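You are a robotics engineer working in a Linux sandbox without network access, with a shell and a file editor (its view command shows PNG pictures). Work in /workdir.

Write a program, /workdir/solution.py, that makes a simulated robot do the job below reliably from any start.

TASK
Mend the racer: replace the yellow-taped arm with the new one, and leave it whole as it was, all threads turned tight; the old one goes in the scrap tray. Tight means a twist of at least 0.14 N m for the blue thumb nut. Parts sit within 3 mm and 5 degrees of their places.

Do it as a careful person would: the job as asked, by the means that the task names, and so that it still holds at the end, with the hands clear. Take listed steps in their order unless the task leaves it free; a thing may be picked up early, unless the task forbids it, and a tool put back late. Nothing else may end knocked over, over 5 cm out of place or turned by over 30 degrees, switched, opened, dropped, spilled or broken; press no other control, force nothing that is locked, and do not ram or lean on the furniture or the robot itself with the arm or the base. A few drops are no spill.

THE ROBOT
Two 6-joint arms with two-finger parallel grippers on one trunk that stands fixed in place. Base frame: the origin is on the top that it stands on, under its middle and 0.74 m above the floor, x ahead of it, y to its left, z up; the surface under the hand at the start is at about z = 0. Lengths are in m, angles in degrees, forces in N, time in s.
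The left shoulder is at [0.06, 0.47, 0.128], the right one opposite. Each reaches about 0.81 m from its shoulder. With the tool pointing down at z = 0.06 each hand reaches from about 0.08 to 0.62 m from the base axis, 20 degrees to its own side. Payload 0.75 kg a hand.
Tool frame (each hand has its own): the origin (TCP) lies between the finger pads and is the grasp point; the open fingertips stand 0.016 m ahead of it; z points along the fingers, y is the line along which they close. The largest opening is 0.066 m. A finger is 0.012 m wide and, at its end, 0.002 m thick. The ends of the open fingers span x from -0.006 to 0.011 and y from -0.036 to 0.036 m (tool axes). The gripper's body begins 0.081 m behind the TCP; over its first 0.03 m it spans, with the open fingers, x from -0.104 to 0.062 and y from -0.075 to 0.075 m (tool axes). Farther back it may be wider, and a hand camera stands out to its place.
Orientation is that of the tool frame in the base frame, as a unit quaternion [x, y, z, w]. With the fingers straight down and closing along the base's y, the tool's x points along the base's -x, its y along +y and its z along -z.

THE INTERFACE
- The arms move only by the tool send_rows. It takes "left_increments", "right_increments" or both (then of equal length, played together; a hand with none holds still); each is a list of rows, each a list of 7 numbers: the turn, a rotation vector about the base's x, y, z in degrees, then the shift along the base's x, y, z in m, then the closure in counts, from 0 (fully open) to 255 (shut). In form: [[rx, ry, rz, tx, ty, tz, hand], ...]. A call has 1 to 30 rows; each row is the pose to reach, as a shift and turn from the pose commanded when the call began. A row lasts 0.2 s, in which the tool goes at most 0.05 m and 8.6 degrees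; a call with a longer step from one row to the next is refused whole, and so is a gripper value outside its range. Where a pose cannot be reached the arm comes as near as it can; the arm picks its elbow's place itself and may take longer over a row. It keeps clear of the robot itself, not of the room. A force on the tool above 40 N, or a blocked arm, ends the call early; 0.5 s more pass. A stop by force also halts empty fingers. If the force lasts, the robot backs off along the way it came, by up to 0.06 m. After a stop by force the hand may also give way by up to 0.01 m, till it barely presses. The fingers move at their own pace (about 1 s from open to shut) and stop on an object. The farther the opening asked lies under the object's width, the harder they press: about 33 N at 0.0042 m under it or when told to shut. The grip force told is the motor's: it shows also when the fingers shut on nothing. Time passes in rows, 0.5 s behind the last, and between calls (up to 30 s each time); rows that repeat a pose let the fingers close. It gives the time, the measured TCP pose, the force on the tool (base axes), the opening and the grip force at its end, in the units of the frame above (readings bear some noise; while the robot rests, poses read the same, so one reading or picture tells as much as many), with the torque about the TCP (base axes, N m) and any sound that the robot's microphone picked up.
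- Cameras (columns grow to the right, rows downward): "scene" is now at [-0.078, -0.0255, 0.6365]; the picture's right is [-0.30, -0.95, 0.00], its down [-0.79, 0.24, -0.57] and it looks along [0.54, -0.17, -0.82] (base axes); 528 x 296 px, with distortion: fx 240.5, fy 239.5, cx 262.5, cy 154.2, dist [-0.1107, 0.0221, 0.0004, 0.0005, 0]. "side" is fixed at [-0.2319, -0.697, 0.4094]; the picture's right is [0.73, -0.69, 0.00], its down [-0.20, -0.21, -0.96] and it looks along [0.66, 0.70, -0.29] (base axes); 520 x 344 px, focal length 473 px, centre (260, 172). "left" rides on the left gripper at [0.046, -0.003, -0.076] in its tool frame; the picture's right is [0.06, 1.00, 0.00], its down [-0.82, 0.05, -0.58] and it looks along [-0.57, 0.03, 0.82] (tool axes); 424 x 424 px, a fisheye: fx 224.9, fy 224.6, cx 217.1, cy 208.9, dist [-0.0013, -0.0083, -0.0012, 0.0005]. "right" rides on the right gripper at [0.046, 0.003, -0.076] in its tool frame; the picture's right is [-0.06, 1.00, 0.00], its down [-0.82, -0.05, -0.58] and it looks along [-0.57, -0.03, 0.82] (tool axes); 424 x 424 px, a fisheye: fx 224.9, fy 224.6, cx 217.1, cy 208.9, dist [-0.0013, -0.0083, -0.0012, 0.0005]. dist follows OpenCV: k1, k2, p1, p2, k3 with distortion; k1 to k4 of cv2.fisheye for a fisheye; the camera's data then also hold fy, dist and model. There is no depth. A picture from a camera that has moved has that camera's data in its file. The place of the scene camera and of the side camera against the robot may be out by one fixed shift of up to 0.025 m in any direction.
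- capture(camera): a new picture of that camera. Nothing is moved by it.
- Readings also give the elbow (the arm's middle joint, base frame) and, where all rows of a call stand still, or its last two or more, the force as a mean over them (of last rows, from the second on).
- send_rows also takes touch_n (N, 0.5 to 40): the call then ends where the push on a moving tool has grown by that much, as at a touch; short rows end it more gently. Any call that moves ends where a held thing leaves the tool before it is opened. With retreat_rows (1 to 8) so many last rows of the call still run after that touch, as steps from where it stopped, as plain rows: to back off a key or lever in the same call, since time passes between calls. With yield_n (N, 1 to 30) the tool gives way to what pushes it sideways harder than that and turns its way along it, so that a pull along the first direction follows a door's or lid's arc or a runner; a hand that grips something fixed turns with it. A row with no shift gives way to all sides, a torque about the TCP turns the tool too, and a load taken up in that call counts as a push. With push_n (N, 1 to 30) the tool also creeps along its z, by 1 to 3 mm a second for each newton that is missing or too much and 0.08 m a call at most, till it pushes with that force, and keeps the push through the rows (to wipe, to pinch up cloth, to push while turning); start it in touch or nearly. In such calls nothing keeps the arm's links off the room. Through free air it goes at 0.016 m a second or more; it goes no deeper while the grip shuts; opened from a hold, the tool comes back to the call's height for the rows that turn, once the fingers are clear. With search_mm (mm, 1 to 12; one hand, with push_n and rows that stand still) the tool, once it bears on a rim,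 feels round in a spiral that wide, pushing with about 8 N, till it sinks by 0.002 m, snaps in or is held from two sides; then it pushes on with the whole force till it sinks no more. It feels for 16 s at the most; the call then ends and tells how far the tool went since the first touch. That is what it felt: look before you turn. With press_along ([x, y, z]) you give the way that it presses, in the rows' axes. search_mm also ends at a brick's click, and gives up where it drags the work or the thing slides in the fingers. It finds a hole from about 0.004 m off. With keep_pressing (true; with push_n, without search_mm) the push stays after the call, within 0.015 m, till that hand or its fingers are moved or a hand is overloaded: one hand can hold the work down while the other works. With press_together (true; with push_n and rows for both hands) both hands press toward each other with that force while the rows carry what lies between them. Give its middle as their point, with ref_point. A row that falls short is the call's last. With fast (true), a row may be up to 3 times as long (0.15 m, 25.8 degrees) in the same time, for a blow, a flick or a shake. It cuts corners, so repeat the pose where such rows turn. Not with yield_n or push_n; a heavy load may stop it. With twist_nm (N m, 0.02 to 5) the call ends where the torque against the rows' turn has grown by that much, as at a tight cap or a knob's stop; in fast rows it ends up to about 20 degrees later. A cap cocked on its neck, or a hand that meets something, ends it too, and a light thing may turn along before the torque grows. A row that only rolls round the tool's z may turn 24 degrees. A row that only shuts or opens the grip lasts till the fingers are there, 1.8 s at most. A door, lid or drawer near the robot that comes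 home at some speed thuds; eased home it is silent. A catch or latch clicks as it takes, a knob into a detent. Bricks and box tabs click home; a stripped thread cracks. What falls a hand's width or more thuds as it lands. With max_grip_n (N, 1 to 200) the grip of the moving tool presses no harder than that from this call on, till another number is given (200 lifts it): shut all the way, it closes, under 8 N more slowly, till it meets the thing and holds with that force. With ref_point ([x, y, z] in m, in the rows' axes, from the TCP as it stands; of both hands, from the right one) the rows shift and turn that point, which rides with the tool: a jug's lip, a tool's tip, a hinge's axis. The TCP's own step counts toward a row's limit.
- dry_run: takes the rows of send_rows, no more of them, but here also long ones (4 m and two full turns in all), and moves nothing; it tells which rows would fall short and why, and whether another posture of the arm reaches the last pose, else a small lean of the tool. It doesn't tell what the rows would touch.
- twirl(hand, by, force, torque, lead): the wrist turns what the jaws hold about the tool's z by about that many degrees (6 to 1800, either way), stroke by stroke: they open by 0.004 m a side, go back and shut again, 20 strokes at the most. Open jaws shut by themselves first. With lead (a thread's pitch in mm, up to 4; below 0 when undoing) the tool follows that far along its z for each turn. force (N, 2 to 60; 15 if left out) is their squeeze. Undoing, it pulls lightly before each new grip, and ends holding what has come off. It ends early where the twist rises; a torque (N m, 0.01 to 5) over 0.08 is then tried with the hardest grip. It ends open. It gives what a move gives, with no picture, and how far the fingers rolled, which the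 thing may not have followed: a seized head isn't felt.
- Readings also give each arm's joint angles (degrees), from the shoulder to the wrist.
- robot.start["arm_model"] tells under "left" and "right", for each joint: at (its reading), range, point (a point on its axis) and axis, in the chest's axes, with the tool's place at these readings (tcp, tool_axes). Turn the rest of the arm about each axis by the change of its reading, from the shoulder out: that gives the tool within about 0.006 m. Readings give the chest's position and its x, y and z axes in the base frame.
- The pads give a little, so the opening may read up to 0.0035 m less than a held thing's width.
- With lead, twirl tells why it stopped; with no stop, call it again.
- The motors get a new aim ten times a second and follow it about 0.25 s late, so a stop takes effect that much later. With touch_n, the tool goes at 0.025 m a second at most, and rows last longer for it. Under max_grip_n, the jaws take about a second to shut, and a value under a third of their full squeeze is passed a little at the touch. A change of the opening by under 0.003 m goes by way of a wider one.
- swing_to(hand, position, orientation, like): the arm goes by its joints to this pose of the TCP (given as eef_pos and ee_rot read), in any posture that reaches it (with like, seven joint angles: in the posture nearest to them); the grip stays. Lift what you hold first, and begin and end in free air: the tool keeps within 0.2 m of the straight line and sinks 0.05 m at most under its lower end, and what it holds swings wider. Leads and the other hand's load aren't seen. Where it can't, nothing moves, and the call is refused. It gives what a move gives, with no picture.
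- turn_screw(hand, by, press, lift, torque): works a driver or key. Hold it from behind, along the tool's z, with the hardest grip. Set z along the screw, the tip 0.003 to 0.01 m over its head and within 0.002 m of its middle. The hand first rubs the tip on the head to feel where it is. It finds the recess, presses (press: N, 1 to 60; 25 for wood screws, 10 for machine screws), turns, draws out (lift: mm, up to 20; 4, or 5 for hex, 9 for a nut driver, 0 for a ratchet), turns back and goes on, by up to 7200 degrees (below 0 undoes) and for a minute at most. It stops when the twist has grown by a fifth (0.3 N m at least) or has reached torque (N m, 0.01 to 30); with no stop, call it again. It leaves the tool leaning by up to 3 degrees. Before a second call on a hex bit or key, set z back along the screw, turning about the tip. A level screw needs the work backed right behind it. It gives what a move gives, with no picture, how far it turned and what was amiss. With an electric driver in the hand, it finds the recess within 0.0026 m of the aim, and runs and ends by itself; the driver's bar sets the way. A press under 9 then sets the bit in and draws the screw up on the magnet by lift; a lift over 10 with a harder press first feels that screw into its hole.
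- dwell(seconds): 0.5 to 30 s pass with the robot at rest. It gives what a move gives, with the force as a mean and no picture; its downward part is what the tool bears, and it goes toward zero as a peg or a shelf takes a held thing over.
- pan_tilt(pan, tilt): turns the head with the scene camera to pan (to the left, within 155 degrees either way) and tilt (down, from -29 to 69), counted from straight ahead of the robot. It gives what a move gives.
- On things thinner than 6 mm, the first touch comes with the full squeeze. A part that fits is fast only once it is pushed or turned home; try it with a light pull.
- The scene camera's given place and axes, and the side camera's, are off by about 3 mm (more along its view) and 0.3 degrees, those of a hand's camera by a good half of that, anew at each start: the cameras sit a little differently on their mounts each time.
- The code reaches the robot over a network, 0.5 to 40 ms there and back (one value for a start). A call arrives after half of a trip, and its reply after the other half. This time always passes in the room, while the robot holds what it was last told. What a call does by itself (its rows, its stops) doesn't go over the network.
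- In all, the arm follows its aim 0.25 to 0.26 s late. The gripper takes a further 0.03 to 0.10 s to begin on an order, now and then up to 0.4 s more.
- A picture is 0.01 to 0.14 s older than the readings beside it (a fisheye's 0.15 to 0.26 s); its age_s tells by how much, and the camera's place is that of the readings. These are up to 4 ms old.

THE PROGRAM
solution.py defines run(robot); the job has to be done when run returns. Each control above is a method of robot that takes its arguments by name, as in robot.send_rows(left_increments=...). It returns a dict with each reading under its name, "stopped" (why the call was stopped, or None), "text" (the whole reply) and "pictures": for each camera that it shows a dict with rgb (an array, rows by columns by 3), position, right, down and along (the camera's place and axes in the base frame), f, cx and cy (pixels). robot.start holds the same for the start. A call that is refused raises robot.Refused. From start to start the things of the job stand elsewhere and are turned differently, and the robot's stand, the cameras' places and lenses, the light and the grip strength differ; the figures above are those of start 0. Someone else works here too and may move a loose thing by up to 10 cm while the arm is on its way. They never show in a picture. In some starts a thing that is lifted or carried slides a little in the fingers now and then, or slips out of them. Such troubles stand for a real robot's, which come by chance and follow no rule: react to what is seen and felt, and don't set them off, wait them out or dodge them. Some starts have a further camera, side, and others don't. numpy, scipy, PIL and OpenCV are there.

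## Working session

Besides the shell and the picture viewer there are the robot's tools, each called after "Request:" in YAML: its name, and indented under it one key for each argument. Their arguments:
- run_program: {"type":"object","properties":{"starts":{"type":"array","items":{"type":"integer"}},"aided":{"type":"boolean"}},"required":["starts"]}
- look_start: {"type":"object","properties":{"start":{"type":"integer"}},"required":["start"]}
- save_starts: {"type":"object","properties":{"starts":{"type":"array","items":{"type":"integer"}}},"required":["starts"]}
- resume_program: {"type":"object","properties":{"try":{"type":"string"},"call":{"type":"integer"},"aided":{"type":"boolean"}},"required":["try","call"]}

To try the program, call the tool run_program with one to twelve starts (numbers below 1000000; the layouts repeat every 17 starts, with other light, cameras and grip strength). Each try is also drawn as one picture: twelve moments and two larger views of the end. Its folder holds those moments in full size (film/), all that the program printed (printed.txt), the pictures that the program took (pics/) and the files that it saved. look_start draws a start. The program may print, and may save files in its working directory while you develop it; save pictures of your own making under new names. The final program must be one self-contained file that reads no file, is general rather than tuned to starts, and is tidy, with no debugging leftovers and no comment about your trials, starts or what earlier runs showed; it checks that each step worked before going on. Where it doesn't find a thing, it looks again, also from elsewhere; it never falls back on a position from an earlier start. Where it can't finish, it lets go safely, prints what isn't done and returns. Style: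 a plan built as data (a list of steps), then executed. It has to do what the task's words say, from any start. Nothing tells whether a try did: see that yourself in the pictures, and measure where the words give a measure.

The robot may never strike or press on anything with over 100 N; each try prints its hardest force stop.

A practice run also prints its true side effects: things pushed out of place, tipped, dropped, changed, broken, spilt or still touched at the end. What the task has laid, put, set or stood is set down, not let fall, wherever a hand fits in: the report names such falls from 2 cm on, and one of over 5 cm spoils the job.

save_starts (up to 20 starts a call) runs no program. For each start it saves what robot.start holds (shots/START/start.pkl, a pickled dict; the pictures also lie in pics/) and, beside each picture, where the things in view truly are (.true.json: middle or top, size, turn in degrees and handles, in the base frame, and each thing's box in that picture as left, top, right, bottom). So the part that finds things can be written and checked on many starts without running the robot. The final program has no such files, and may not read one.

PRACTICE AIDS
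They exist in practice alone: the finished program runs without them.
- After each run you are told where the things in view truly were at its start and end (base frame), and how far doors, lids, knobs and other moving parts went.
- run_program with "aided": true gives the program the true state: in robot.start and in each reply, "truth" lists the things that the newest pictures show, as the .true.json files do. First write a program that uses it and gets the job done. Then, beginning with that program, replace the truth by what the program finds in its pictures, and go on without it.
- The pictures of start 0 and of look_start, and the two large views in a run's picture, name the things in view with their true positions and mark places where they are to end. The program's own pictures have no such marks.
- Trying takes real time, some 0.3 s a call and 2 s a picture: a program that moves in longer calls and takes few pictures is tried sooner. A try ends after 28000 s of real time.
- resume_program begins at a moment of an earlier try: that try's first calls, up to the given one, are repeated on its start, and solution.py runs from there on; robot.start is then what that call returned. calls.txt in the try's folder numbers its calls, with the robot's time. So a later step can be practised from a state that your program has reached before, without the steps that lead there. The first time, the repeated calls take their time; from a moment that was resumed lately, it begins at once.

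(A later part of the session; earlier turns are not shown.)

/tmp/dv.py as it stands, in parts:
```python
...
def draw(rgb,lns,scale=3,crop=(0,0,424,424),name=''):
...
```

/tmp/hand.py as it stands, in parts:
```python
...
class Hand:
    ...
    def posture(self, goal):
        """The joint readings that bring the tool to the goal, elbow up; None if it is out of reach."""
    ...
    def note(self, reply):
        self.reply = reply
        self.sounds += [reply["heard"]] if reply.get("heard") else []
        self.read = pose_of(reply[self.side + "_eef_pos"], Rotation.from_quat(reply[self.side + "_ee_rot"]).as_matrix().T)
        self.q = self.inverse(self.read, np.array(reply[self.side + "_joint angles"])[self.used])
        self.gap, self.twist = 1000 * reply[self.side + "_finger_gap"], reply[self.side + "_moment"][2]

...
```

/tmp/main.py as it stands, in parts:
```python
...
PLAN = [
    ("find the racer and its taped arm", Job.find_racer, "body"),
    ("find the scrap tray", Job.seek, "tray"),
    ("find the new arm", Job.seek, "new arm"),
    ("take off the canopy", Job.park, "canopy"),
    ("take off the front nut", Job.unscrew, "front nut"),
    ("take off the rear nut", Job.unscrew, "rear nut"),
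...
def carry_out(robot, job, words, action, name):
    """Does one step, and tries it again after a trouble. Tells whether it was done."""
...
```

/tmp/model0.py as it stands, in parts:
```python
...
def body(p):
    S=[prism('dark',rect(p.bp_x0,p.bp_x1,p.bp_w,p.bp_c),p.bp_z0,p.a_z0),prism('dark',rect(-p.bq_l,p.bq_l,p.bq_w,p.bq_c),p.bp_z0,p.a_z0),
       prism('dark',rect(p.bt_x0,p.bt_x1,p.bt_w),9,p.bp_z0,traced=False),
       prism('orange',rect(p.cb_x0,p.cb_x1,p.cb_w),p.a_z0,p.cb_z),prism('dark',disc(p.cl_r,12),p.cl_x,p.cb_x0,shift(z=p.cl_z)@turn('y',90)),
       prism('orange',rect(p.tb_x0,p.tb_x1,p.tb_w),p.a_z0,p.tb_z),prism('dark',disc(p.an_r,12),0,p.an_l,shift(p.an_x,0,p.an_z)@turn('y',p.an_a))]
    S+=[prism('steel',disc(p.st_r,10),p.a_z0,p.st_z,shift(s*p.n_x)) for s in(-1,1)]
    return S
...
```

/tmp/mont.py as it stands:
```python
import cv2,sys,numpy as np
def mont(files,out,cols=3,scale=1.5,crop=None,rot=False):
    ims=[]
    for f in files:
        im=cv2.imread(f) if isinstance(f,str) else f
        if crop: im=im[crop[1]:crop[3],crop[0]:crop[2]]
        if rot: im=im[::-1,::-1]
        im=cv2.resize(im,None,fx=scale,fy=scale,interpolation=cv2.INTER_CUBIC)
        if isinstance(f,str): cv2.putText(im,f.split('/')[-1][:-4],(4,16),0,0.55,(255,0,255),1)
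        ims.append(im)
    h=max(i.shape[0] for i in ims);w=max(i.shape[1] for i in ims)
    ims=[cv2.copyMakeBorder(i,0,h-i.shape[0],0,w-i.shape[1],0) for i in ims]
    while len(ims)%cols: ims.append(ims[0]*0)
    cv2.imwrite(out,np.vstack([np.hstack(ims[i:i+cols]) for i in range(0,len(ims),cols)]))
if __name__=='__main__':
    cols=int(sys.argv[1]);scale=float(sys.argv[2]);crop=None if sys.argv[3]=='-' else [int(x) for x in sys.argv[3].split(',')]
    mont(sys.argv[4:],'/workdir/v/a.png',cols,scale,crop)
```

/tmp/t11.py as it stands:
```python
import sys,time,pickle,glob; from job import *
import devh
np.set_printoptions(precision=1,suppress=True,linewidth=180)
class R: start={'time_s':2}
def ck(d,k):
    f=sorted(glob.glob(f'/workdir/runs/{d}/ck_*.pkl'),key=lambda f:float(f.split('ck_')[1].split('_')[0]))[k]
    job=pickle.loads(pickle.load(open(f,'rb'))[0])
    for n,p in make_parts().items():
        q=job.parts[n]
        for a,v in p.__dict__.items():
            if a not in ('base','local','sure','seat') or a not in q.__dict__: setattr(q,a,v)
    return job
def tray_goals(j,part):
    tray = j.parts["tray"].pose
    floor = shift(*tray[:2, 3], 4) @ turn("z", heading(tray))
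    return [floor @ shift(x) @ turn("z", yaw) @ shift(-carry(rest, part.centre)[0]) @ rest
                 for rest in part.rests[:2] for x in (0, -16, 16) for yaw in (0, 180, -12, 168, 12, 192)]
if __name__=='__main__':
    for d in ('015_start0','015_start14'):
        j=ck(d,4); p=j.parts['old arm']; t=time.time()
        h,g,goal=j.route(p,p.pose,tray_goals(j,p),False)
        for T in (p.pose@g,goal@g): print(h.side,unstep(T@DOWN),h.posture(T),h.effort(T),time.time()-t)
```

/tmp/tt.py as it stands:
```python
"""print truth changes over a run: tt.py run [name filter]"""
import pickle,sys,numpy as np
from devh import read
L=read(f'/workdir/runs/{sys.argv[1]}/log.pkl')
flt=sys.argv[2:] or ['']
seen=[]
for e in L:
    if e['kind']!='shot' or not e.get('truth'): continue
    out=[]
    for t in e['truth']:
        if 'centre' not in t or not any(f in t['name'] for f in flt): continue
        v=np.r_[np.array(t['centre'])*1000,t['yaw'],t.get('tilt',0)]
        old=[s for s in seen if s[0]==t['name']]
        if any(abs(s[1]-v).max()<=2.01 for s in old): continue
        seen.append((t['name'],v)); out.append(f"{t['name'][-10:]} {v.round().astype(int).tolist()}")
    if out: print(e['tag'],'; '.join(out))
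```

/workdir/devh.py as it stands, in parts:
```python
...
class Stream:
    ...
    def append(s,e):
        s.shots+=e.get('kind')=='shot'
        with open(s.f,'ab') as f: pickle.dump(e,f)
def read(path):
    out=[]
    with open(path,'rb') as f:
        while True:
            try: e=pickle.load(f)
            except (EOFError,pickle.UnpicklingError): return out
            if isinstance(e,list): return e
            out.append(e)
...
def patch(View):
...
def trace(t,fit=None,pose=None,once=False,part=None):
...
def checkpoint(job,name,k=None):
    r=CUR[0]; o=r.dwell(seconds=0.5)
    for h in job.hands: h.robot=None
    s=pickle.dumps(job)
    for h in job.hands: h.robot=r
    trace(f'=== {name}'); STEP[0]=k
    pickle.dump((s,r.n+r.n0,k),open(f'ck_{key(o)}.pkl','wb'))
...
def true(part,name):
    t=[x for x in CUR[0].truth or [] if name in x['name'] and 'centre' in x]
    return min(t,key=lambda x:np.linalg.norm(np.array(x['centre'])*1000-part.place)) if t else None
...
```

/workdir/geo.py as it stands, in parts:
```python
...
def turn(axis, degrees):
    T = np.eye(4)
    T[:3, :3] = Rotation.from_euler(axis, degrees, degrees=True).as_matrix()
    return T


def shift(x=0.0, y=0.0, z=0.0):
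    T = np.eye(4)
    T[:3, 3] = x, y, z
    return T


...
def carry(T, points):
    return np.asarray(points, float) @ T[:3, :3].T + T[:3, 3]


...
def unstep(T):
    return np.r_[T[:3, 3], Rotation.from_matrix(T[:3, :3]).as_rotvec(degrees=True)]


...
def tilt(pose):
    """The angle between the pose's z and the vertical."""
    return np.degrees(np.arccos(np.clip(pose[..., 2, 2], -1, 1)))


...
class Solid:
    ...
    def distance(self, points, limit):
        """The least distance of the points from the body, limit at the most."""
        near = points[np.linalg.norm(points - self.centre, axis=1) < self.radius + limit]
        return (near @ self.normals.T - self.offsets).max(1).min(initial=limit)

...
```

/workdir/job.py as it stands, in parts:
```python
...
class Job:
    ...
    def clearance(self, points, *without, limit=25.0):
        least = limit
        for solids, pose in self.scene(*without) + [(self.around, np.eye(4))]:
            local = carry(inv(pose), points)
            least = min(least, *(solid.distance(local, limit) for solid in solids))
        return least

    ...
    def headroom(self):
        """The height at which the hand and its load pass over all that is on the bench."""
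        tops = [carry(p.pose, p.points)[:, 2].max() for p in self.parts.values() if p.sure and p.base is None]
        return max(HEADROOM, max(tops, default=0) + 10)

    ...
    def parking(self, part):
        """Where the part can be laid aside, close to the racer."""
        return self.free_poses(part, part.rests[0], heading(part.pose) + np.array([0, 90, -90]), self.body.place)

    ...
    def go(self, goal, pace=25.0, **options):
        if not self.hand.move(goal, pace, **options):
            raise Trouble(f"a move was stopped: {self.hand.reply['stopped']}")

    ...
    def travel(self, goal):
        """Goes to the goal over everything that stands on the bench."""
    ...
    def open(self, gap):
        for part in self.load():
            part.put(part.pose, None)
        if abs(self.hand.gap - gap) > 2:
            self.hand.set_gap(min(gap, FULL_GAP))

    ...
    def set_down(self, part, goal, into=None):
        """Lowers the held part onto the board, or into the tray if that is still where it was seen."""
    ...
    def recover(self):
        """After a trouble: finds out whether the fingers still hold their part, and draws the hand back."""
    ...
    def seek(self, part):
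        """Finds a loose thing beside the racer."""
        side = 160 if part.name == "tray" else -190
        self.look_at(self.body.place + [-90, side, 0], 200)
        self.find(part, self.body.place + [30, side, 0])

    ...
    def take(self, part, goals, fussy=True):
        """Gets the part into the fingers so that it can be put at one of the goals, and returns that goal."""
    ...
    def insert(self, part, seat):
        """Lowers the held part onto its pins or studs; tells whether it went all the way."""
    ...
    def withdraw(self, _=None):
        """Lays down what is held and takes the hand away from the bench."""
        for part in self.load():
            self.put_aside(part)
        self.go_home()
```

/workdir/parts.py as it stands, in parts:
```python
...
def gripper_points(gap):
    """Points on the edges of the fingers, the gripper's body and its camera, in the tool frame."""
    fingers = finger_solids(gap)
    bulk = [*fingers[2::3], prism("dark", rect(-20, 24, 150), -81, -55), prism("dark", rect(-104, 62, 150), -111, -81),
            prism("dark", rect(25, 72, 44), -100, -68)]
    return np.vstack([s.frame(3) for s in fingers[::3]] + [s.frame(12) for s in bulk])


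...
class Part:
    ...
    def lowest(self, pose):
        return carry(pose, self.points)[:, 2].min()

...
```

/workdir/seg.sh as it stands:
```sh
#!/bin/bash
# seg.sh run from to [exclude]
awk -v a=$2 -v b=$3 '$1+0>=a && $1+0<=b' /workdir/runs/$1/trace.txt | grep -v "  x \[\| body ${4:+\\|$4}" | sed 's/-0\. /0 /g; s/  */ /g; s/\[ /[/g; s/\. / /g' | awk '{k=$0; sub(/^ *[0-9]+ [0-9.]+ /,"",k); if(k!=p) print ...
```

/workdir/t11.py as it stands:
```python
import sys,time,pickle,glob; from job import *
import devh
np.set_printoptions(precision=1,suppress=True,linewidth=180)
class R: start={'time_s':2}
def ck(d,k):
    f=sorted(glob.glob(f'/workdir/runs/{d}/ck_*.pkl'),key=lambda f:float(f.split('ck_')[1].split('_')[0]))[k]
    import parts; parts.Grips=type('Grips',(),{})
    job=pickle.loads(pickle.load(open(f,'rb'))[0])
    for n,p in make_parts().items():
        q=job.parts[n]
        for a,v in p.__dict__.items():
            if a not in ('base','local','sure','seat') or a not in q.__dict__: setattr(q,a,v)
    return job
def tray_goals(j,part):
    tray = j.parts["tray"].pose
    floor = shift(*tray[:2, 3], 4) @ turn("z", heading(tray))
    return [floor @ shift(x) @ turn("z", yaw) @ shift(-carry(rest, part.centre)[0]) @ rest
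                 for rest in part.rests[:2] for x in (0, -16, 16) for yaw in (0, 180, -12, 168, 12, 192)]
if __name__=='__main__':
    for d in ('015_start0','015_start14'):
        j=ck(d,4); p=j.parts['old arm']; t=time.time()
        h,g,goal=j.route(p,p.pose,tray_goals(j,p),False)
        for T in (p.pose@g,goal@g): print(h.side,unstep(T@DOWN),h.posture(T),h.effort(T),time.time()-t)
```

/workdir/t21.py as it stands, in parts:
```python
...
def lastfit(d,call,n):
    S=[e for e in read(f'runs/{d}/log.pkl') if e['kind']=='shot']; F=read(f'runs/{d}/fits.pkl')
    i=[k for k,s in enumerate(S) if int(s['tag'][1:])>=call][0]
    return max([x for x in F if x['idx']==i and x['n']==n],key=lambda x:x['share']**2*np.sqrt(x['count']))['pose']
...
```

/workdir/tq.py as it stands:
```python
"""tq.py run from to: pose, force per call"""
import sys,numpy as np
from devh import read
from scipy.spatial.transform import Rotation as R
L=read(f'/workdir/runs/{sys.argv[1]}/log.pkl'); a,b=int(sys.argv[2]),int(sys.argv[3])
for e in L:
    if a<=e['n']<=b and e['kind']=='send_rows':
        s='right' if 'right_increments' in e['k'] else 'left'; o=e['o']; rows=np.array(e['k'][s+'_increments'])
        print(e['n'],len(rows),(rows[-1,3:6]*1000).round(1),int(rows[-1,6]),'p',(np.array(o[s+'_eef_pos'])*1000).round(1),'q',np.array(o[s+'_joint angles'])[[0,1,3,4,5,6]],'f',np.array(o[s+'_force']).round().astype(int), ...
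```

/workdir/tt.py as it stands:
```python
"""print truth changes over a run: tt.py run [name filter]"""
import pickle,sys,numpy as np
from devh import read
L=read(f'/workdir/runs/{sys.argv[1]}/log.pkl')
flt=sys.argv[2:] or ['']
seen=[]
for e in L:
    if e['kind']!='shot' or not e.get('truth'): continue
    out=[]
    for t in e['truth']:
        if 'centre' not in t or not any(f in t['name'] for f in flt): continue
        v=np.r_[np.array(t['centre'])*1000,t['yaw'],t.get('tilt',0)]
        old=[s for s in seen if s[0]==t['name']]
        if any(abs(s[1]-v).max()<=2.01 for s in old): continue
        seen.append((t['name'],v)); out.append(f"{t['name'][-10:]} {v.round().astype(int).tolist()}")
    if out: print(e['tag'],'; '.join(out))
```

View /workdir/v/a.png

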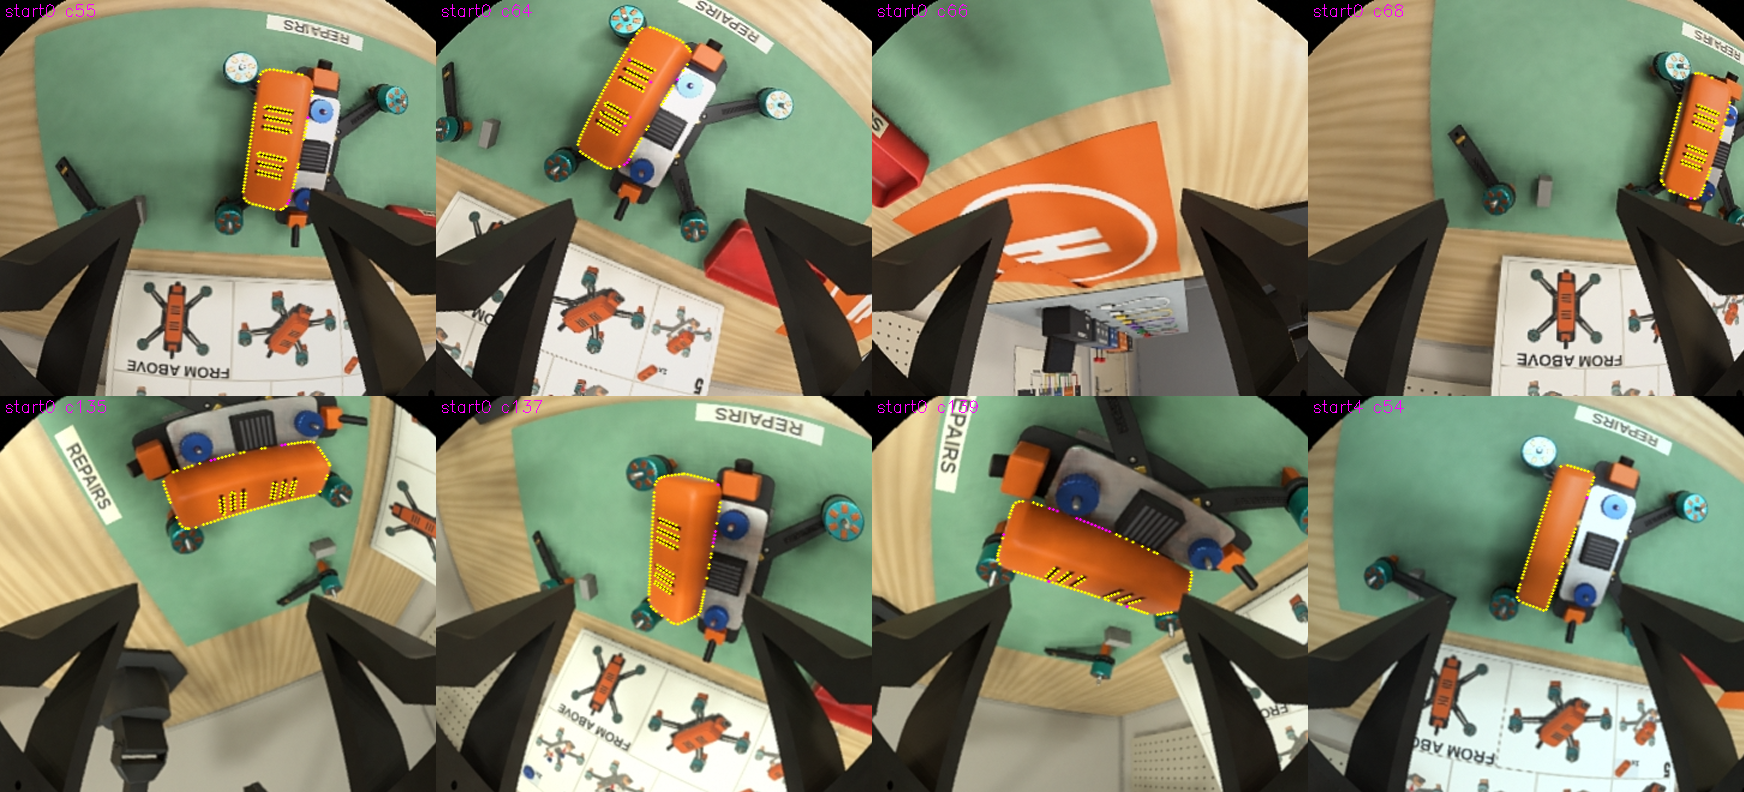

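```bash
cd /workdir && cat > e3.py <<'E'
"""drop test: first line of drops.txt = 'seed canopy:3 nut:3 plate:3 arm:3'"""
import fcntl
import main, devh, sight
from main import *
devh.patch(sight.View)
def toss(job, part, rng):
    devh.SLIPS[0]={}
    job.take(part, lambda: job.parking(part), False)
    hand=job.hand
    for _ in range(50):
        a=rng.uniform(0,2*np.pi); way=np.array([np.cos(a),np.sin(a),0]); p=job.body.place+[rng.uniform(-70,60),rng.uniform(-110,110),0]
        spin=turn('z',rng.uniform(-20,20)); pose=spin@part.pose
        pose=shift(*(p-carry(pose,part.centre))[:2],job.headroom()-part.lowest(pose))@pose
        A,B=(shift(*(k*way))@pose@inv(part.local) for k in (-50,50))
        if hand.posture(A) is not None and hand.posture(B) is not None: break
    job.travel(A)
    devh.SLIPS[0]={devh.STEP[0]:0.1}
    try: job.go(B)
    except Trouble: pass
    devh.SLIPS[0]={}
    job.recover()
@devh.guard
def run(robot):
    with open('/workdir/drops.txt','r+') as h:
        fcntl.flock(h,fcntl.LOCK_EX); L=h.read().split('\n'); h.seek(0); h.truncate(); h.write('\n'.join(L[1:]))
    W=L[0].split(); rng=np.random.default_rng(int(W[0])); N={w.split(':')[0]:int(w.split(':')[1]) for w in W[1:]}
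    devh.SLIPS[0]={}; trace(L[0])
    job=Job(robot); devh.JOB[0]=job
    for k,e in enumerate(PLAN[:9]):
        if not any(N.values()): break
        if e[2]=='new arm' and k>3: pass
        elif not carry_out(robot,job,*e): return
        devh.checkpoint(job,e[0],k+1)
        key={'canopy':'canopy','front nut':'nut','plate':'plate','old arm':'arm'}.get(e[2])
        name='new arm' if key=='arm' else e[2]
        for i in range(N.pop(key,0)):
            if not carry_out(robot,job,'toss',lambda j,p:toss(j,p,rng),name): break
            devh.checkpoint(job,f'dropped {name}',k+1)
            ok=carry_out(robot,job,f'regain {name}',(lambda j,p:j.set_down(p,j.take(p,lambda:j.parking(p),False))),name)
            p=job.parts[name]; t=devh.true(p,name.split()[-1])
            devh.checkpoint(job,f'RESULT {name} {ok} tilt {t and t.get("tilt")}',k+1)
            if not ok: break
    job.withdraw()
E
cat > solution.py <<'E'
import sys; sys.path.insert(0,'/workdir')
from e3 import run
E
cat > drops.txt <<'E'
1 canopy:6
2 canopy:2 nut:5
3 plate:5
4 arm:5
E
cat > dr.sh <<'E'
#!/bin/bash
for d in /workdir/runs/$1*; do echo "## $(basename $d)"; awk '/=== dropped/{on=1} /=== RESULT/{print; on=0} on && /take |TROUBLE|gauge|spot|Error/{print} !on && /TROUBLE|Error/{print}' $d/trace.txt | sed 's/ by \[0 0 0.\] \[0 0 0.\]//; s/-0\. /0 /g; s/  */ /g; s/\[ /[/g; s/\. / /g; s/by \[0 0 0\.\] \[0 0 0\.\] //; s/\(front \|rear \|new \|old \)\?\(canopy\|nut\|plate\|arm\) //' | awk '{k=$0; sub(/^ *[0-9]+ [0-9.]+ /,"",k); if(k!=p) print $1,k; p=k}' | grep -v "${2:-NOTHING}" | cut -c1-${W:-110}; done
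E
chmod +x dr.sh
```

```text
(no output)
```

Request:
run_program:
  starts: [0,4,10,3]
  aided: true

```text
start 0: the program ran to its end; ended at 663 s after 361 calls; force stops 0; side effects: none; picture: runs/036_start0/film.png
truly, at the start (base frame, m): arm middle [0.377, -0.172, 0.038], turned -45.0 degrees; arm middle [0.377, -0.077, 0.038], turned 45.0 degrees; arm middle [0.283, -0.078, 0.038], turned 135.0 degrees; arm middle [0.386, -0.367, 0.03], turned 39.0 degrees; silver clamp plate middle [0.33, -0.125, 0.041], turned -90.0 degrees; orange canopy middle [0.33, -0.125, 0.051], turned -90.0 degrees; yellow-taped arm middle [0.283, -0.172, 0.038], turned -135.0 degrees; scrap top [0.42, 0.08, 0.013], turned -90.0 degrees; scrap tray middle [0.42, 0.08, 0.023], turned -90.0 degrees; racer body middle [0.334, -0.125, 0.034], turned -90.0 degrees; green repair board middle [0.33, -0.125, 0.014], turned -90.0 degrees; racer leaflet middle [0.608, -0.134, 0.133], turned -91.0 degrees; landing pad middle [0.366, 0.37, 0.001], its own corners [[0.208, 0.537, 0.001], [0.205, 0.21, 0.001], [0.535, 0.212, 0.001], [0.425, 0.393, 0.001]], 88% lying open; grey wire reel middle [0.699, 0.265, 0.377], turned 90.0 degrees
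truly, at the end (base frame, m): arm middle [0.377, -0.173, 0.038], turned -45.0 degrees; arm middle [0.377, -0.078, 0.038], turned 46.0 degrees; arm middle [0.282, -0.078, 0.038], turned 135.0 degrees; arm middle [0.271, 0.043, 0.03], turned 9.0 degrees; silver clamp plate middle [0.279, -0.355, 0.016], turned -90.0 degrees; blue thumb nut middle [0.211, -0.016, 0.016], turned -58.0 degrees; blue thumb nut middle [0.312, -0.032, 0.016], turned -56.0 degrees; orange canopy middle [0.278, -0.274, 0.023], turned -90.0 degrees; yellow-taped arm middle [0.422, 0.067, 0.034], turned -99.0 degrees; scrap top [0.42, 0.08, 0.013], turned -90.0 degrees; landing pad middle [0.366, 0.37, 0.001], its own corners [[0.208, 0.537, 0.001], [0.205, 0.21, 0.001], [0.535, 0.212, 0.001], [0.425, 0.393, 0.001]], 88% lying open; racer body middle [0.334, -0.125, 0.034], turned -90.0 degrees; green repair board middle [0.33, -0.125, 0.014], turned -90.0 degrees
Could not toss: a pose is out of reach.

start 4: the program ran to its end; ended at 788 s after 359 calls; force stops 0; side effects: none; picture: runs/036_start4/film.png
truly, at the start (base frame, m): arm middle [0.377, -0.072, 0.038], turned -45.0 degrees; arm middle [0.377, 0.023, 0.038], turned 45.0 degrees; arm middle [0.283, 0.022, 0.038], turned 135.0 degrees; arm middle [0.405, -0.199, 0.038], turned -109.0 degrees; silver clamp plate middle [0.33, -0.025, 0.041], turned -90.0 degrees; orange canopy middle [0.33, -0.025, 0.051], turned -90.0 degrees; yellow-taped arm middle [0.283, -0.072, 0.038], turned -135.0 degrees; scrap top [0.42, 0.18, 0.013], turned -90.0 degrees; scrap tray middle [0.42, 0.18, 0.023], turned -90.0 degrees; racer body middle [0.334, -0.025, 0.034], turned -90.0 degrees; green repair board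 middle [0.33, -0.025, 0.014], turned -90.0 degrees; racer leaflet middle [0.595, -0.026, 0.133], turned -92.0 degrees; landing pad middle [0.366, 0.47, 0.001], its own corners [[0.208, 0.637, 0.001], [0.205, 0.31, 0.001], [0.535, 0.312, 0.001], [0.425, 0.493, 0.001]], 88% lying open
truly, at the end (base frame, m): arm middle [0.377, -0.072, 0.038], turned -45.0 degrees; arm middle [0.377, 0.022, 0.038], turned 45.0 degrees; arm middle [0.283, 0.022, 0.038], turned 135.0 degrees; arm middle [0.405, -0.2, 0.038], turned -109.0 degrees; silver clamp plate middle [0.33, -0.025, 0.041], turned -89.0 degrees; blue thumb nut middle [0.402, -0.065, 0.016], turned -138.0 degrees; blue thumb nut middle [0.374, -0.024, 0.043], turned -89.0 degrees; orange canopy middle [0.285, 0.118, 0.023], turned -123.0 degrees; yellow-taped arm middle [0.283, -0.073, 0.038], turned -135.0 degrees; scrap top [0.42, 0.18, 0.013], turned -90.0 degrees; landing pad middle [0.366, 0.47, 0.001], its own corners [[0.208, 0.637, 0.001], [0.205, 0.31, 0.001], [0.535, 0.312, 0.001], [0.425, 0.493, 0.001]], 88% lying open; scrap tray middle [0.42, 0.18, 0.023], turned -90.0 degrees
Could not regain front nut: no grip takes the front nut to its place.

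start 10: the program ran to its end; ended at 655 s after 348 calls; force stops 0; side effects: none; picture: runs/036_start10/film.png
truly, at the start (base frame, m): arm middle [0.377, -0.122, 0.038], turned -45.0 degrees; arm middle [0.377, -0.027, 0.038], turned 45.0 degrees; arm middle [0.283, -0.028, 0.038], turned 135.0 degrees; arm middle [0.4, -0.38, 0.026], turned 37.0 degrees; silver clamp plate middle [0.33, -0.075, 0.041], turned -90.0 degrees; orange canopy middle [0.33, -0.075, 0.051], turned -90.0 degrees; yellow-taped arm middle [0.283, -0.122, 0.038], turned -135.0 degrees; scrap top [0.42, 0.13, 0.013], turned -90.0 degrees; scrap tray middle [0.42, 0.13, 0.023], turned -90.0 degrees; racer body middle [0.334, -0.075, 0.034], turned -90.0 degrees; green repair board middle [0.33, -0.075, 0.014], turned -90.0 degrees; racer leaflet middle [0.583, -0.049, 0.133], turned -90.0 degrees; landing pad middle [0.366, 0.42, 0.001], its own corners [[0.208, 0.587, 0.001], [0.205, 0.26, 0.001], [0.535, 0.262, 0.001], [0.425, 0.443, 0.001]], 88% lying open
truly, at the end (base frame, m): arm middle [0.378, -0.122, 0.038], turned -44.0 degrees; arm middle [0.377, -0.027, 0.038], turned 45.0 degrees; arm middle [0.282, -0.028, 0.038], turned 136.0 degrees; arm middle [0.4, -0.38, 0.026], turned 37.0 degrees; silver clamp plate middle [0.33, -0.075, 0.041], turned -89.0 degrees; blue thumb nut middle [0.286, -0.075, 0.044], turned -89.0 degrees; blue thumb nut middle [0.374, -0.074, 0.044], turned -89.0 degrees; orange canopy middle [0.284, 0.142, 0.023], turned 111.0 degrees; yellow-taped arm middle [0.283, -0.123, 0.038], turned -135.0 degrees; scrap top [0.42, 0.13, 0.013], turned -90.0 degrees; landing pad middle [0.366, 0.42, 0.001], its own corners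 [[0.208, 0.587, 0.001], [0.205, 0.26, 0.001], [0.535, 0.262, 0.001], [0.425, 0.443, 0.001]], 88% lying open; racer body middle [0.334, -0.075, 0.034], turned -90.0 degrees; scrap tray middle [0.42, 0.13, 0.023], turned -90.0 degrees; green repair board middle [0.33, -0.075, 0.014], turned -90.0 degrees

start 3: the program ran to its end; ended at 1016 s after 402 calls; force stops 0; side effects: none; picture: runs/036_start3/film.png
truly, at the start (base frame, m): arm middle [0.377, -0.172, 0.038], turned -45.0 degrees; arm middle [0.377, -0.078, 0.038], turned 45.0 degrees; arm middle [0.283, -0.078, 0.038], turned 135.0 degrees; arm middle [0.368, -0.371, 0.03], turned -168.0 degrees; silver clamp plate middle [0.33, -0.125, 0.041], turned -90.0 degrees; orange canopy middle [0.33, -0.125, 0.051], turned -90.0 degrees; yellow-taped arm middle [0.283, -0.172, 0.038], turned -135.0 degrees; scrap top [0.42, 0.08, 0.013], turned -90.0 degrees; racer body middle [0.334, -0.125, 0.034], turned -90.0 degrees; scrap tray middle [0.42, 0.08, 0.023], turned -90.0 degrees; green repair board middle [0.33, -0.125, 0.014], turned -90.0 degrees; racer leaflet middle [0.594, -0.112, 0.133], turned -90.0 degrees; blue wire reel middle [0.699, -0.485, 0.377], turned 90.0 degrees; landing pad middle [0.366, 0.37, 0.001], its own corners [[0.209, 0.537, 0.001], [0.205, 0.21, 0.001], [0.535, 0.212, 0.001], [0.425, 0.393, 0.001]], 88% lying open
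truly, at the end (base frame, m): arm middle [0.377, -0.173, 0.038], turned -45.0 degrees; arm middle [0.377, -0.078, 0.038], turned 45.0 degrees; arm middle [0.282, -0.078, 0.038], turned 135.0 degrees; arm middle [0.368, -0.371, 0.03], turned -168.0 degrees; silver clamp plate middle [0.278, -0.107, 0.049], turned -137.0 degrees; blue thumb nut middle [0.219, -0.004, 0.016], turned -57.0 degrees; blue thumb nut middle [0.318, -0.024, 0.016], turned -50.0 degrees; orange canopy middle [0.368, -0.24, 0.023], turned -89.0 degrees; yellow-taped arm middle [0.282, -0.173, 0.038], turned -135.0 degrees; scrap top [0.42, 0.08, 0.013], turned -90.0 degrees; landing pad middle [0.366, 0.37, 0.001], its own corners [[0.209, 0.537, 0.001], [0.205, 0.21, 0.001], [0.535, 0.212, 0.001], [0.425, 0.393, 0.001]], 88% lying open; racer body middle [0.334, -0.126, 0.034], turned -90.0 degrees; green repair board middle [0.33, -0.125, 0.014], turned -90.0 degrees; scrap tray middle [0.42, 0.08, 0.023], turned -90.0 degrees
Could not regain plate: the plate is not where it was.
```

```bash
cd /workdir && W=120 ./dr.sh 036 'spot' | cut -c1-120
```

```text
## 036_start0
274 take left False 27.4 [315 49 26 -29 34 116.] [269 47 54 11 -58 46.] t13
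304 TROUBLE regain new arm: a move was stopped: stopped in row 5 (left hand): the held thing left the tool; the commande
313 take left False 27.4 [213 33 32 16 -45 2.] [332 93 53 -36 21 76.] t13
334 === RESULT True tilt 13
348 TROUBLE toss: a pose is out of reach
## 036_start10
78 take right False 43.5 [439 -161 49 43 -15 -4.] [321 77 33 26 -22 99.] t0
98 === RESULT True tilt 0
138 take left False 43.5 [327 -12 52 -13 -16 -69.] [281 117 32 0 0 -70.] t0
159 === RESULT True tilt 0
181 take left False 43.5 [334 13 42 -7 -7 -77.] [261 137 32 0 0 -77.] t0
203 === RESULT True tilt 0
226 take left False 43.5 [257 -3 52 28 -36 -66.] [321 97 32 0 0 -74.] t0
247 === RESULT True tilt 0
271 take left False 43.5 [358 31 32 -1 1 -68.] [261 117 32 0 0 -68.] t0
292 === RESULT True tilt 0
314 take left False 43.5 [323 28 33 0 1 -70.] [303 141 32 0 0 20.] t0
336 TROUBLE regain canopy: the has slid in the fingers
337 take left False 43.5 [301 141 98 1 0 20.] [303 141 39 1 0 20.] t0
345 === RESULT True tilt 0
## 036_start3
242 take right False 29.8 [255 -89 55 11 -39 81.] [261 43 30 0 0 80.] t0
268 === RESULT True tilt 0
296 take right False 29.8 [313 -181 50 12 17 -23.] [263 -341 30 0 0 -21.] t0
319 === RESULT True tilt 0
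342 TROUBLE regain plate: no grip takes the to its place
346 TROUBLE regain plate: no grip takes the to its place
350 take left False 29.8 [278 -103 79 -26 56 78.] [298 80 31 -2 -20 -12.] t0
376 TROUBLE regain plate: the is not where it was
383 TROUBLE regain plate: no grip takes the to its place
388 TROUBLE regain plate: no grip takes the to its place
393 take right True 43.8 [228 -102 57 -49 -37 91.] [289 -340 103 0 -55 0.] t75
398 TROUBLE regain plate: the is not where it was
400 === RESULT False tilt 58
## 036_start4
78 take left False 43.5 [396 -79 61 -30 -4 -22.] [279 120 33 -5 -20 -30.] t0
119 === RESULT True tilt 0
146 take left False 43.5 [350 41 52 -9 -15 -33.] [283 118 32 0 0 -33.] t0
168 === RESULT True tilt 0
282 gauge 0.3 [1.15 1.76] [0.4 0.4 -0.3] y0 t0/0
282 take right False 22.2 [404 -62 32 0 0 60.] [342 -117 32 0 0 60.] t0
291 TROUBLE regain front nut: the hand has come down on something
298 gauge 0.5 [1.28 1.81] [0.1 -0.1 -0.3] y0 t0/0
298 TROUBLE regain front nut: no grip takes the to its place
312 gauge 0.5 [1.26 1.83] [0.1 -0.2 -0.3] y0 t0/0
312 TROUBLE regain front nut: no grip takes the to its place
326 gauge 0.3 [1.12 1.72] [0 0 -0.3] y0 t0/0
326 TROUBLE regain front nut: no grip takes the to its place
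340 gauge 0.2 [1.31 1.74] [0.3 0.4 -0.3] y0 t0/0
340 take right False 22.2 [404 -62 32 0 0 60.] [342 -117 32 0 0 60.] t0
349 TROUBLE regain front nut: the hand has come down on something
356 gauge 0.4 [1.34 1.85] [0.2 -0.9 -0.3] y0 t0/0
356 TROUBLE regain front nut: no grip takes the to its place
358 === RESULT False tilt 0
```

```bash
cd /workdir && W=130 ./seg.sh 036_start3 336 400 'cal \|sits' | head -30; python3 tt.py 036_start3 plate | tail -4; W=130 ./seg.sh 036_start4 282 298; W=130 ./seg.sh 036_start0 274 313 'cal '; W=130 ./seg.sh 036_start0 334 350; python3 -c "
from dv import *
import mont
ims=[]
def pick(n,c):
    d=sorted(glob.glob(f'/workdir/runs/*{n}'))[-1]
    S=[e for e in read(d+'/log.pkl') if e['kind']=='shot']; F=read(d+'/fits.pkl')
    i=[k for k,s in enumerate(S) if int(s['tag'][1:])>=c][0]
    f=[x for x in F if x['idx']==i and x['n']<12 and x['n']!=9]
    f=sorted(f,key=lambda x:x['share']**2*np.sqrt(x['count']))[-1:]
    return draw(S[i]['pic']['rgb'],f,1.2,(30,0,394,330),f'{n[4:]} {S[i][\"tag\"]}')
for n,c in (('036_start3',340),('036_start3',342),('036_start3',350),('036_start3',375),('036_start3',393),('036_start3',398),('036_start4',282),('036_start4',287)):
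    ims.append(pick(n,c))
mont.mont(ims,'/workdir/v/a.png',4,1)
"
```

```text
 336 641.3 regained [0.03 -0.85 -0.53 0 0.19 0.03]
 337 642.4 === dropped plate
 340 646.5 spot plate 12 0.84/67 by [0 0 0.] [0 0 0.] err [-72.1 -12.2 -6.1] y42 t99/58
 342 666.1 spot plate 7 0.86/85 by [0 0 0.] [0 0 0.] err [1.9 -20 0.3] y-64 t106/58
 342 666.1 TROUBLE regain plate: no grip takes the plate to its place
 344 688.5 spot plate 10 0.74/57 by [0 0 0.] [0 0 0.] err [-75.4 -9 -28.7] y49 t100/58
 346 706.2 spot plate 10 0.89/87 by [0 0 0.] [0 0 0.] err [2.5 -20.6 1.4] y-64 t106/58
 346 706.2 TROUBLE regain plate: no grip takes the plate to its place
 348 730.6 spot plate 9 0.67/61 by [0 0 0.] [0 0 0.] err [-69.5 -5.6 -23.5] y47 t124/58
 350 749.6 spot plate 10 0.95/91 by [0 0 0.] [0 0 0.] err [-6.6 -11.1 24.7] y-56 t76/58
 350 749.6 take plate left False 29.8 [278 -103 79 -26 56 78.] [298 80 31 -2 -20 -12.] t0
 354 769.9 spot racer 0
 376 823.6 plate 0.15/40 by [-6.3 0.8 -4.4] [2.8 1.4 -2.9] err [-9.9 -12.1 21.9] y-58 t74/58
 376 823.6 TROUBLE regain plate: the plate is not where it was
 381 835.8 spot plate 20 0.87/41 by [0 0 0.] [0 0 0.] err [-5 -30.4 -23.4] y-73 t116/58
 383 863.4 spot plate 7 0.73/45 by [0 0 0.] [0 0 0.] err [43.5 -39.5 -4.9] y-76 t106/58
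 383 863.4 TROUBLE regain plate: no grip takes the plate to its place
 385 892.8 spot plate 13 0.77/49 by [0 0 0.] [0 0 0.] err [196.2 -90.1 1 ] y50 t56/58
 388 923.5 spot plate 8 0.82/148 by [0 0 0.] [0 0 0.] err [177.2 0.9 -6.8] y35 t142/58
 388 923.5 TROUBLE regain plate: no grip takes the plate to its place
 391 950.5 spot plate 10 0.67/64 by [0 0 0.] [0 0 0.] err [3.2 4.4 7 ] y-80 t45/58
 393 966.9 spot plate 15 0.80/67 by [0 0 0.] [0 0 0.] err [-20.4 -17.8 -10.9] y-88 t121/58
 393 966.9 take plate right True 43.8 [228 -102 57 -49 -37 91.] [289 -340 103 0 -55 0.] t75
 398 1005.7 plate 0.19/19 by [1.7 0.6 1.1] [2.4 4.5 -3.7] err [-17.1 -18.8 -10.1] y88 t121/58
 398 1005.7 TROUBLE regain plate: the plate is not where it was
 400 1009.0 === RESULT plate False tilt 58
c313 lamp plate [258, -341, 51, -112, 0]
c318 lamp plate [258, -342, 16, -112, 0]
c329 lamp plate [258, -343, 30, -112, 0]
c340 lamp plate [278, -107, 49, -137, 58]
 282 507.3 gauge 0.3 [1.15 1.76] [0.4 0.4 -0.3] y0 t0/0
 282 507.3 take front nut right False 22.2 [404 -62 32 0 0 60.] [342 -117 32 0 0 60.] t0
 287 518.6 front nut 0.91/46 by [-0.2 -0.7 -0.1] [-0.4 0.2 0 ] err [0.1 -0.4 -0.3] y0 t0/0
 289 520.6 front nut 0.81/49 by [-0.6 0.2 0 ] [-0.3 0.2 0.1] err [0.1 -0.4 -0.3] y0 t1/0
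 291 523.7 TROUBLE regain front nut: the hand has come down on something
 298 538.0 gauge 0.5 [1.28 1.81] [0.1 -0.1 -0.3] y0 t0/0
 298 538.0 TROUBLE regain front nut: no grip takes the front nut to its place
 274 452.8 spot new arm 15 0.90/108 by [0 0 0.] [0 0 0.] err [2.5 -0.7 -2.8] y-0 t95/93
 274 452.8 take new arm left False 27.4 [315 49 26 -29 34 116.] [269 47 54 11 -58 46.] t13
 278 475.7 spot racer 0
 294 518.9 new arm 0.93/143 by [-2.2 -0.3 -1.4] [3.3 1.3 0 ] err [-0.4 -0.6 -1.5] y-0 t92/93
 296 521.1 new arm 0.91/146 by [0.5 0.4 -1 ] [0.5 -0.1 0.2] err [-0.7 -1 -1.9] y0 t91/93
 301 527.9 new arm 0.82/146 by [0.3 -1.9 1.2] [0.9 0.7 0.7] err [0.4 -0.7 -0.9] y-0 t90/92
 304 539.0 ! send_rows ['stopped in row 5 (left hand): the held thing left the tool; the commanded pose is now the measured one']
 304 539.0 TROUBLE regain new arm: a move was stopped: stopped in row 5 (left hand): the held thing left the tool; the commanded p
 307 542.6 regained [0.01 -0.88 -0.55 -0.07 0.19 -0.17]
 311 551.2 spot new arm 1 0.91/74 by [0 0 0.] [0 0 0.] err [0.5 1.8 -1.9] y-0 t95/93
 313 555.5 spot new arm 12 0.84/97 by [0 0 0.] [0 0 0.] err [0.9 -0.4 0.3] y-1 t86/93
 313 555.5 take new arm left False 27.4 [213 33 32 16 -45 2.] [332 93 53 -36 21 76.] t13
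 334 596.1 === RESULT new arm True tilt 13
 334 596.1 take new arm left False 27.4 [334 84 56 3 -2 -7.] [335 44 57 3 -3 -7.] t13
 339 607.7 new arm 0.91/174 by [1.9 0.5 -0.4] [0.2 -0.6 0.4] err [3.1 2 -1.5] y-1 t13/13
 341 609.5 new arm 0.89/207 by [-0.4 0.5 0.1] [-0.1 0.2 -0.1] err [2.9 2.5 -1.6] y-1 t13/13
 348 618.3 new arm 0.90/210 by [0.7 -0.5 -0.1] [-0.2 -0.3 0.2] err [3.1 2.3 -1.4] y-1 t13/13
 348 618.3 TROUBLE toss: a pose is out of reach
 349 620.9 take new arm left False 27.4 [334 84 96 3 -2 -7.] [315 43 57 3 -2 -7.] t13
 349 620.9 TROUBLE toss: a pose is out of reach
 350 625.9 take new arm left False 27.4 [334 84 126 3 -2 -6.] [315 44 57 3 -2 -6.] t13
 350 625.9 TROUBLE toss: a pose is out of reach
 350 625.9 take new arm left False 27.4 [334 84 126 3 -2 -6.] [315 44 57 3 -2 -6.] t13
 350 625.9 TROUBLE toss: a pose is out of reach
 350 625.9 take new arm left False 27.4 [334 84 126 3 -2 -6.] [315 44 57 3 -2 -6.] t13
 350 625.9 TROUBLE toss: a pose is out of reach
 350 625.9 take new arm left False 27.4 [334 84 126 3 -2 -6.] [315 44 57 3 -2 -6.] t13
 350 625.9 TROUBLE toss: a pose is out of reach
```

View /workdir/v/a.png

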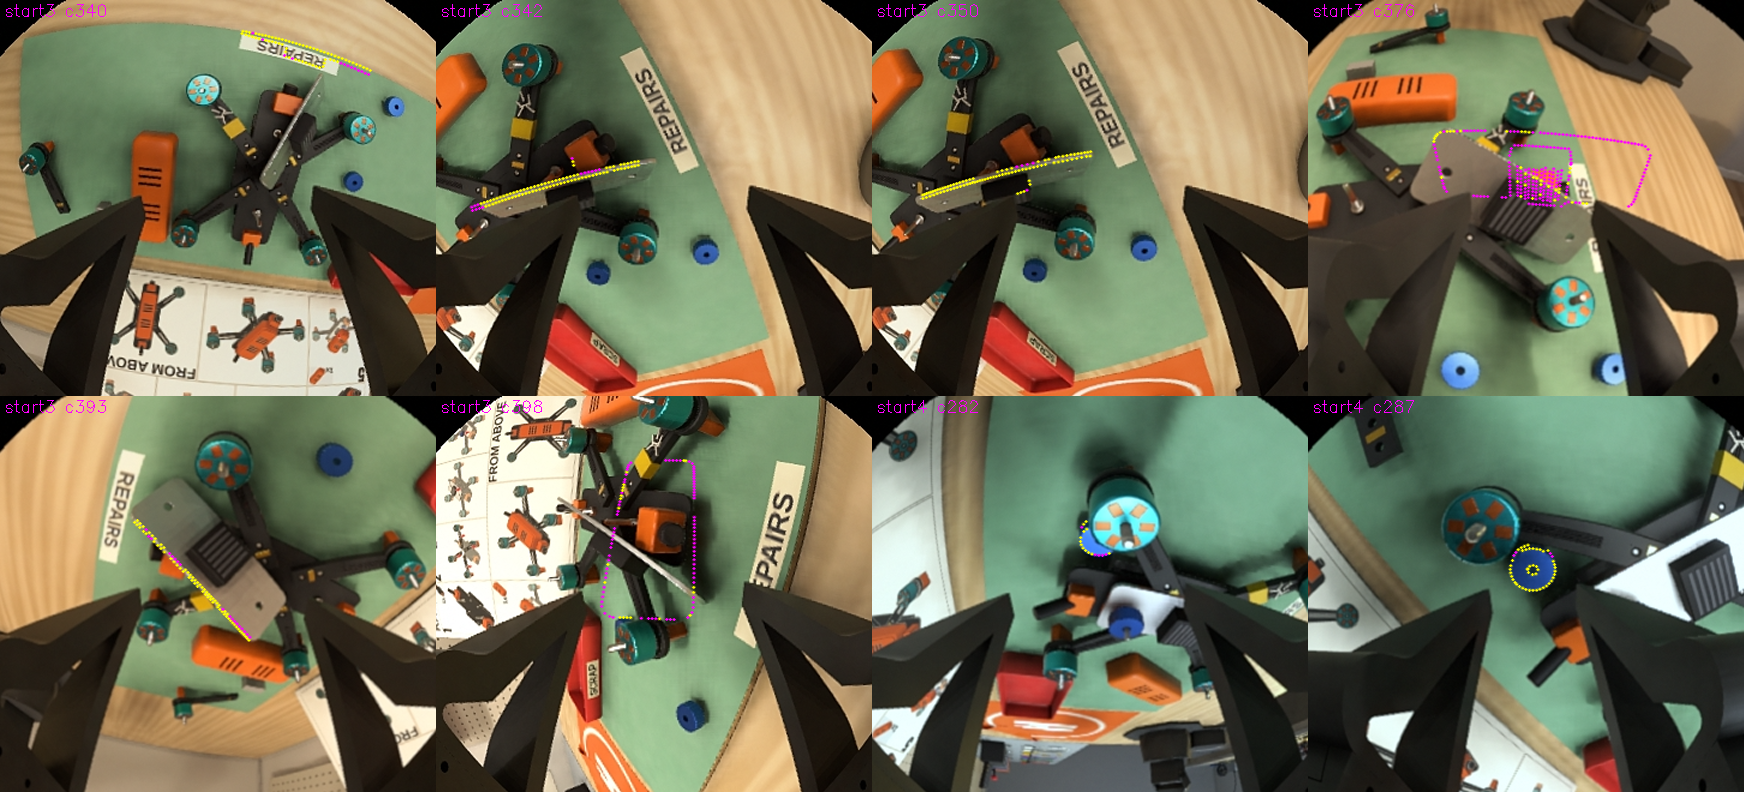

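```bash
cd /workdir && python3 tq.py 036_start4 286 293; cat > t24.py <<'E'
from t21 import *
j=ck('036_start4',-2); p=j.parts['front nut']
L=read('runs/036_start4/log.pkl')
pose=lastfit('036_start4',289,len(p.solids)); p.put(pose,None); print(p.place, j.body.pose[:3,3])
for n in (290,291):
    e=[x for x in L if x['n']==n][0]; j.hand=j.hands[0]; j.hand.note(e['o']); P=carry(j.hand.pose,gripper_points(round(j.hand.gap)))
    print(n,unstep(j.hand.pose@DOWN),j.hand.gap)
    for q in j.parts.values():
        if q.local is None: continue
        for k,s in enumerate(q.solids):
            d=s.distance(carry(inv(q.pose),P),25)
            if d<4: print('  ',q.name,k,s.stuff,round(d,1))
for gap in (30,27,25):
  R=[]
  for h in j.hands:
    for g in p.grips:
        tool=p.pose@g.pose
        if tilt(tool@DOWN)<58 and g.width>20 and carry(tool,gripper_points(gap))[:,2].min()>10 and h.posture(tool) is not None:
            R.append((round(j.clearance(carry(tool,gripper_points(gap)),p),1),h.side,unstep(tool@DOWN)[3:].round().tolist()))
  print(gap,sorted(R)[::-1][:5])
E
python3 t24.py
```

```text
286 1 [0. 0. 0.] 130 p [402.9 -62.3  74.7] q [ 49.9  39.3  59.9   0.1  80.7 -10.9] f [-2 -1  1] gap 31.8
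288 6 [  1.1   1.3 -21.5] 130 p [404.  -61.1  51. ] q [ 49.9  41.2  61.2   0.   77.9 -10.7] f [0 0 0] gap 31.8
290 5 [ -0.3   0.5 -19.1] 130 p [403.8 -61.3  42. ] q [ 49.9  41.4  62.5   0.   76.2 -10.9] f [-1 -2 11] gap 31.8
291 4 [-0.2  0.2 -2.5] 130 p [404.  -61.1  42.1] q [ 49.9  41.4  62.5   0.   76.1 -10.9] f [-3 -6  9] gap 31.5
292 7 [ 0.2 -1.9 38.8] 130 p [404.2 -61.2  67.2] q [ 49.9  40.5  59.2   0.   80.8 -10.9] f [-1 -2  0] gap 32.0
293 6 [-0.4 -0.7 28.2] 130 p [404.8 -60.8  97.9] q [ 49.9  39.9  54.4   0.   86.4 -10.9] f [ 0 -1  0] gap 32.0
[401.8 -64.2  15.7] [329.1 -24.8  -0.2]
290 [404.2 -61.3  40.6  -0.1   0.1  60.1] 31.8
   body 0 dark 2.9
   plate 0 silver 2.7
   arm 3 0 dark 3.2
   arm 3 3 teal 2.6
   arm 3 9 copper 3.8
291 [404.4 -61.1  40.7  -0.1   0.1  60.1] 31.5
   body 0 dark 2.7
   plate 0 silver 2.6
   arm 3 0 dark 3.3
   arm 3 3 teal 2.9
30 [(np.float64(0.5), 'right', [-0.0, 1.0, 60.0]), (np.float64(0.1), 'right', [-6.0, 10.0, 60.0]), (np.float64(-0.5), 'right', [-6.0, 10.0, 60.0]), (np.float64(-1.1), 'right', [39.0, -38.0, 84.0]), (np.float64(-1.5), 'right', [-8.0, 9.0, 90.0])]
27 [(np.float64(0.9), 'right', [-0.0, 1.0, 60.0]), (np.float64(0.5), 'right', [-6.0, 10.0, 60.0]), (np.float64(0.3), 'right', [-6.0, 10.0, 60.0]), (np.float64(-1.0), 'right', [-17.0, -16.0, -89.0]), (np.float64(-1.0), 'left', [-17.0, -16.0, -89.0])]
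25 [(np.float64(1.3), 'right', [-6.0, 10.0, 60.0]), (np.float64(1.2), 'right', [-0.0, 1.0, 60.0]), (np.float64(0.8), 'right', [-6.0, 10.0, 60.0]), (np.float64(-0.5), 'right', [-17.0, -16.0, -89.0]), (np.float64(-0.5), 'left', [-17.0, -16.0, -89.0])]
```

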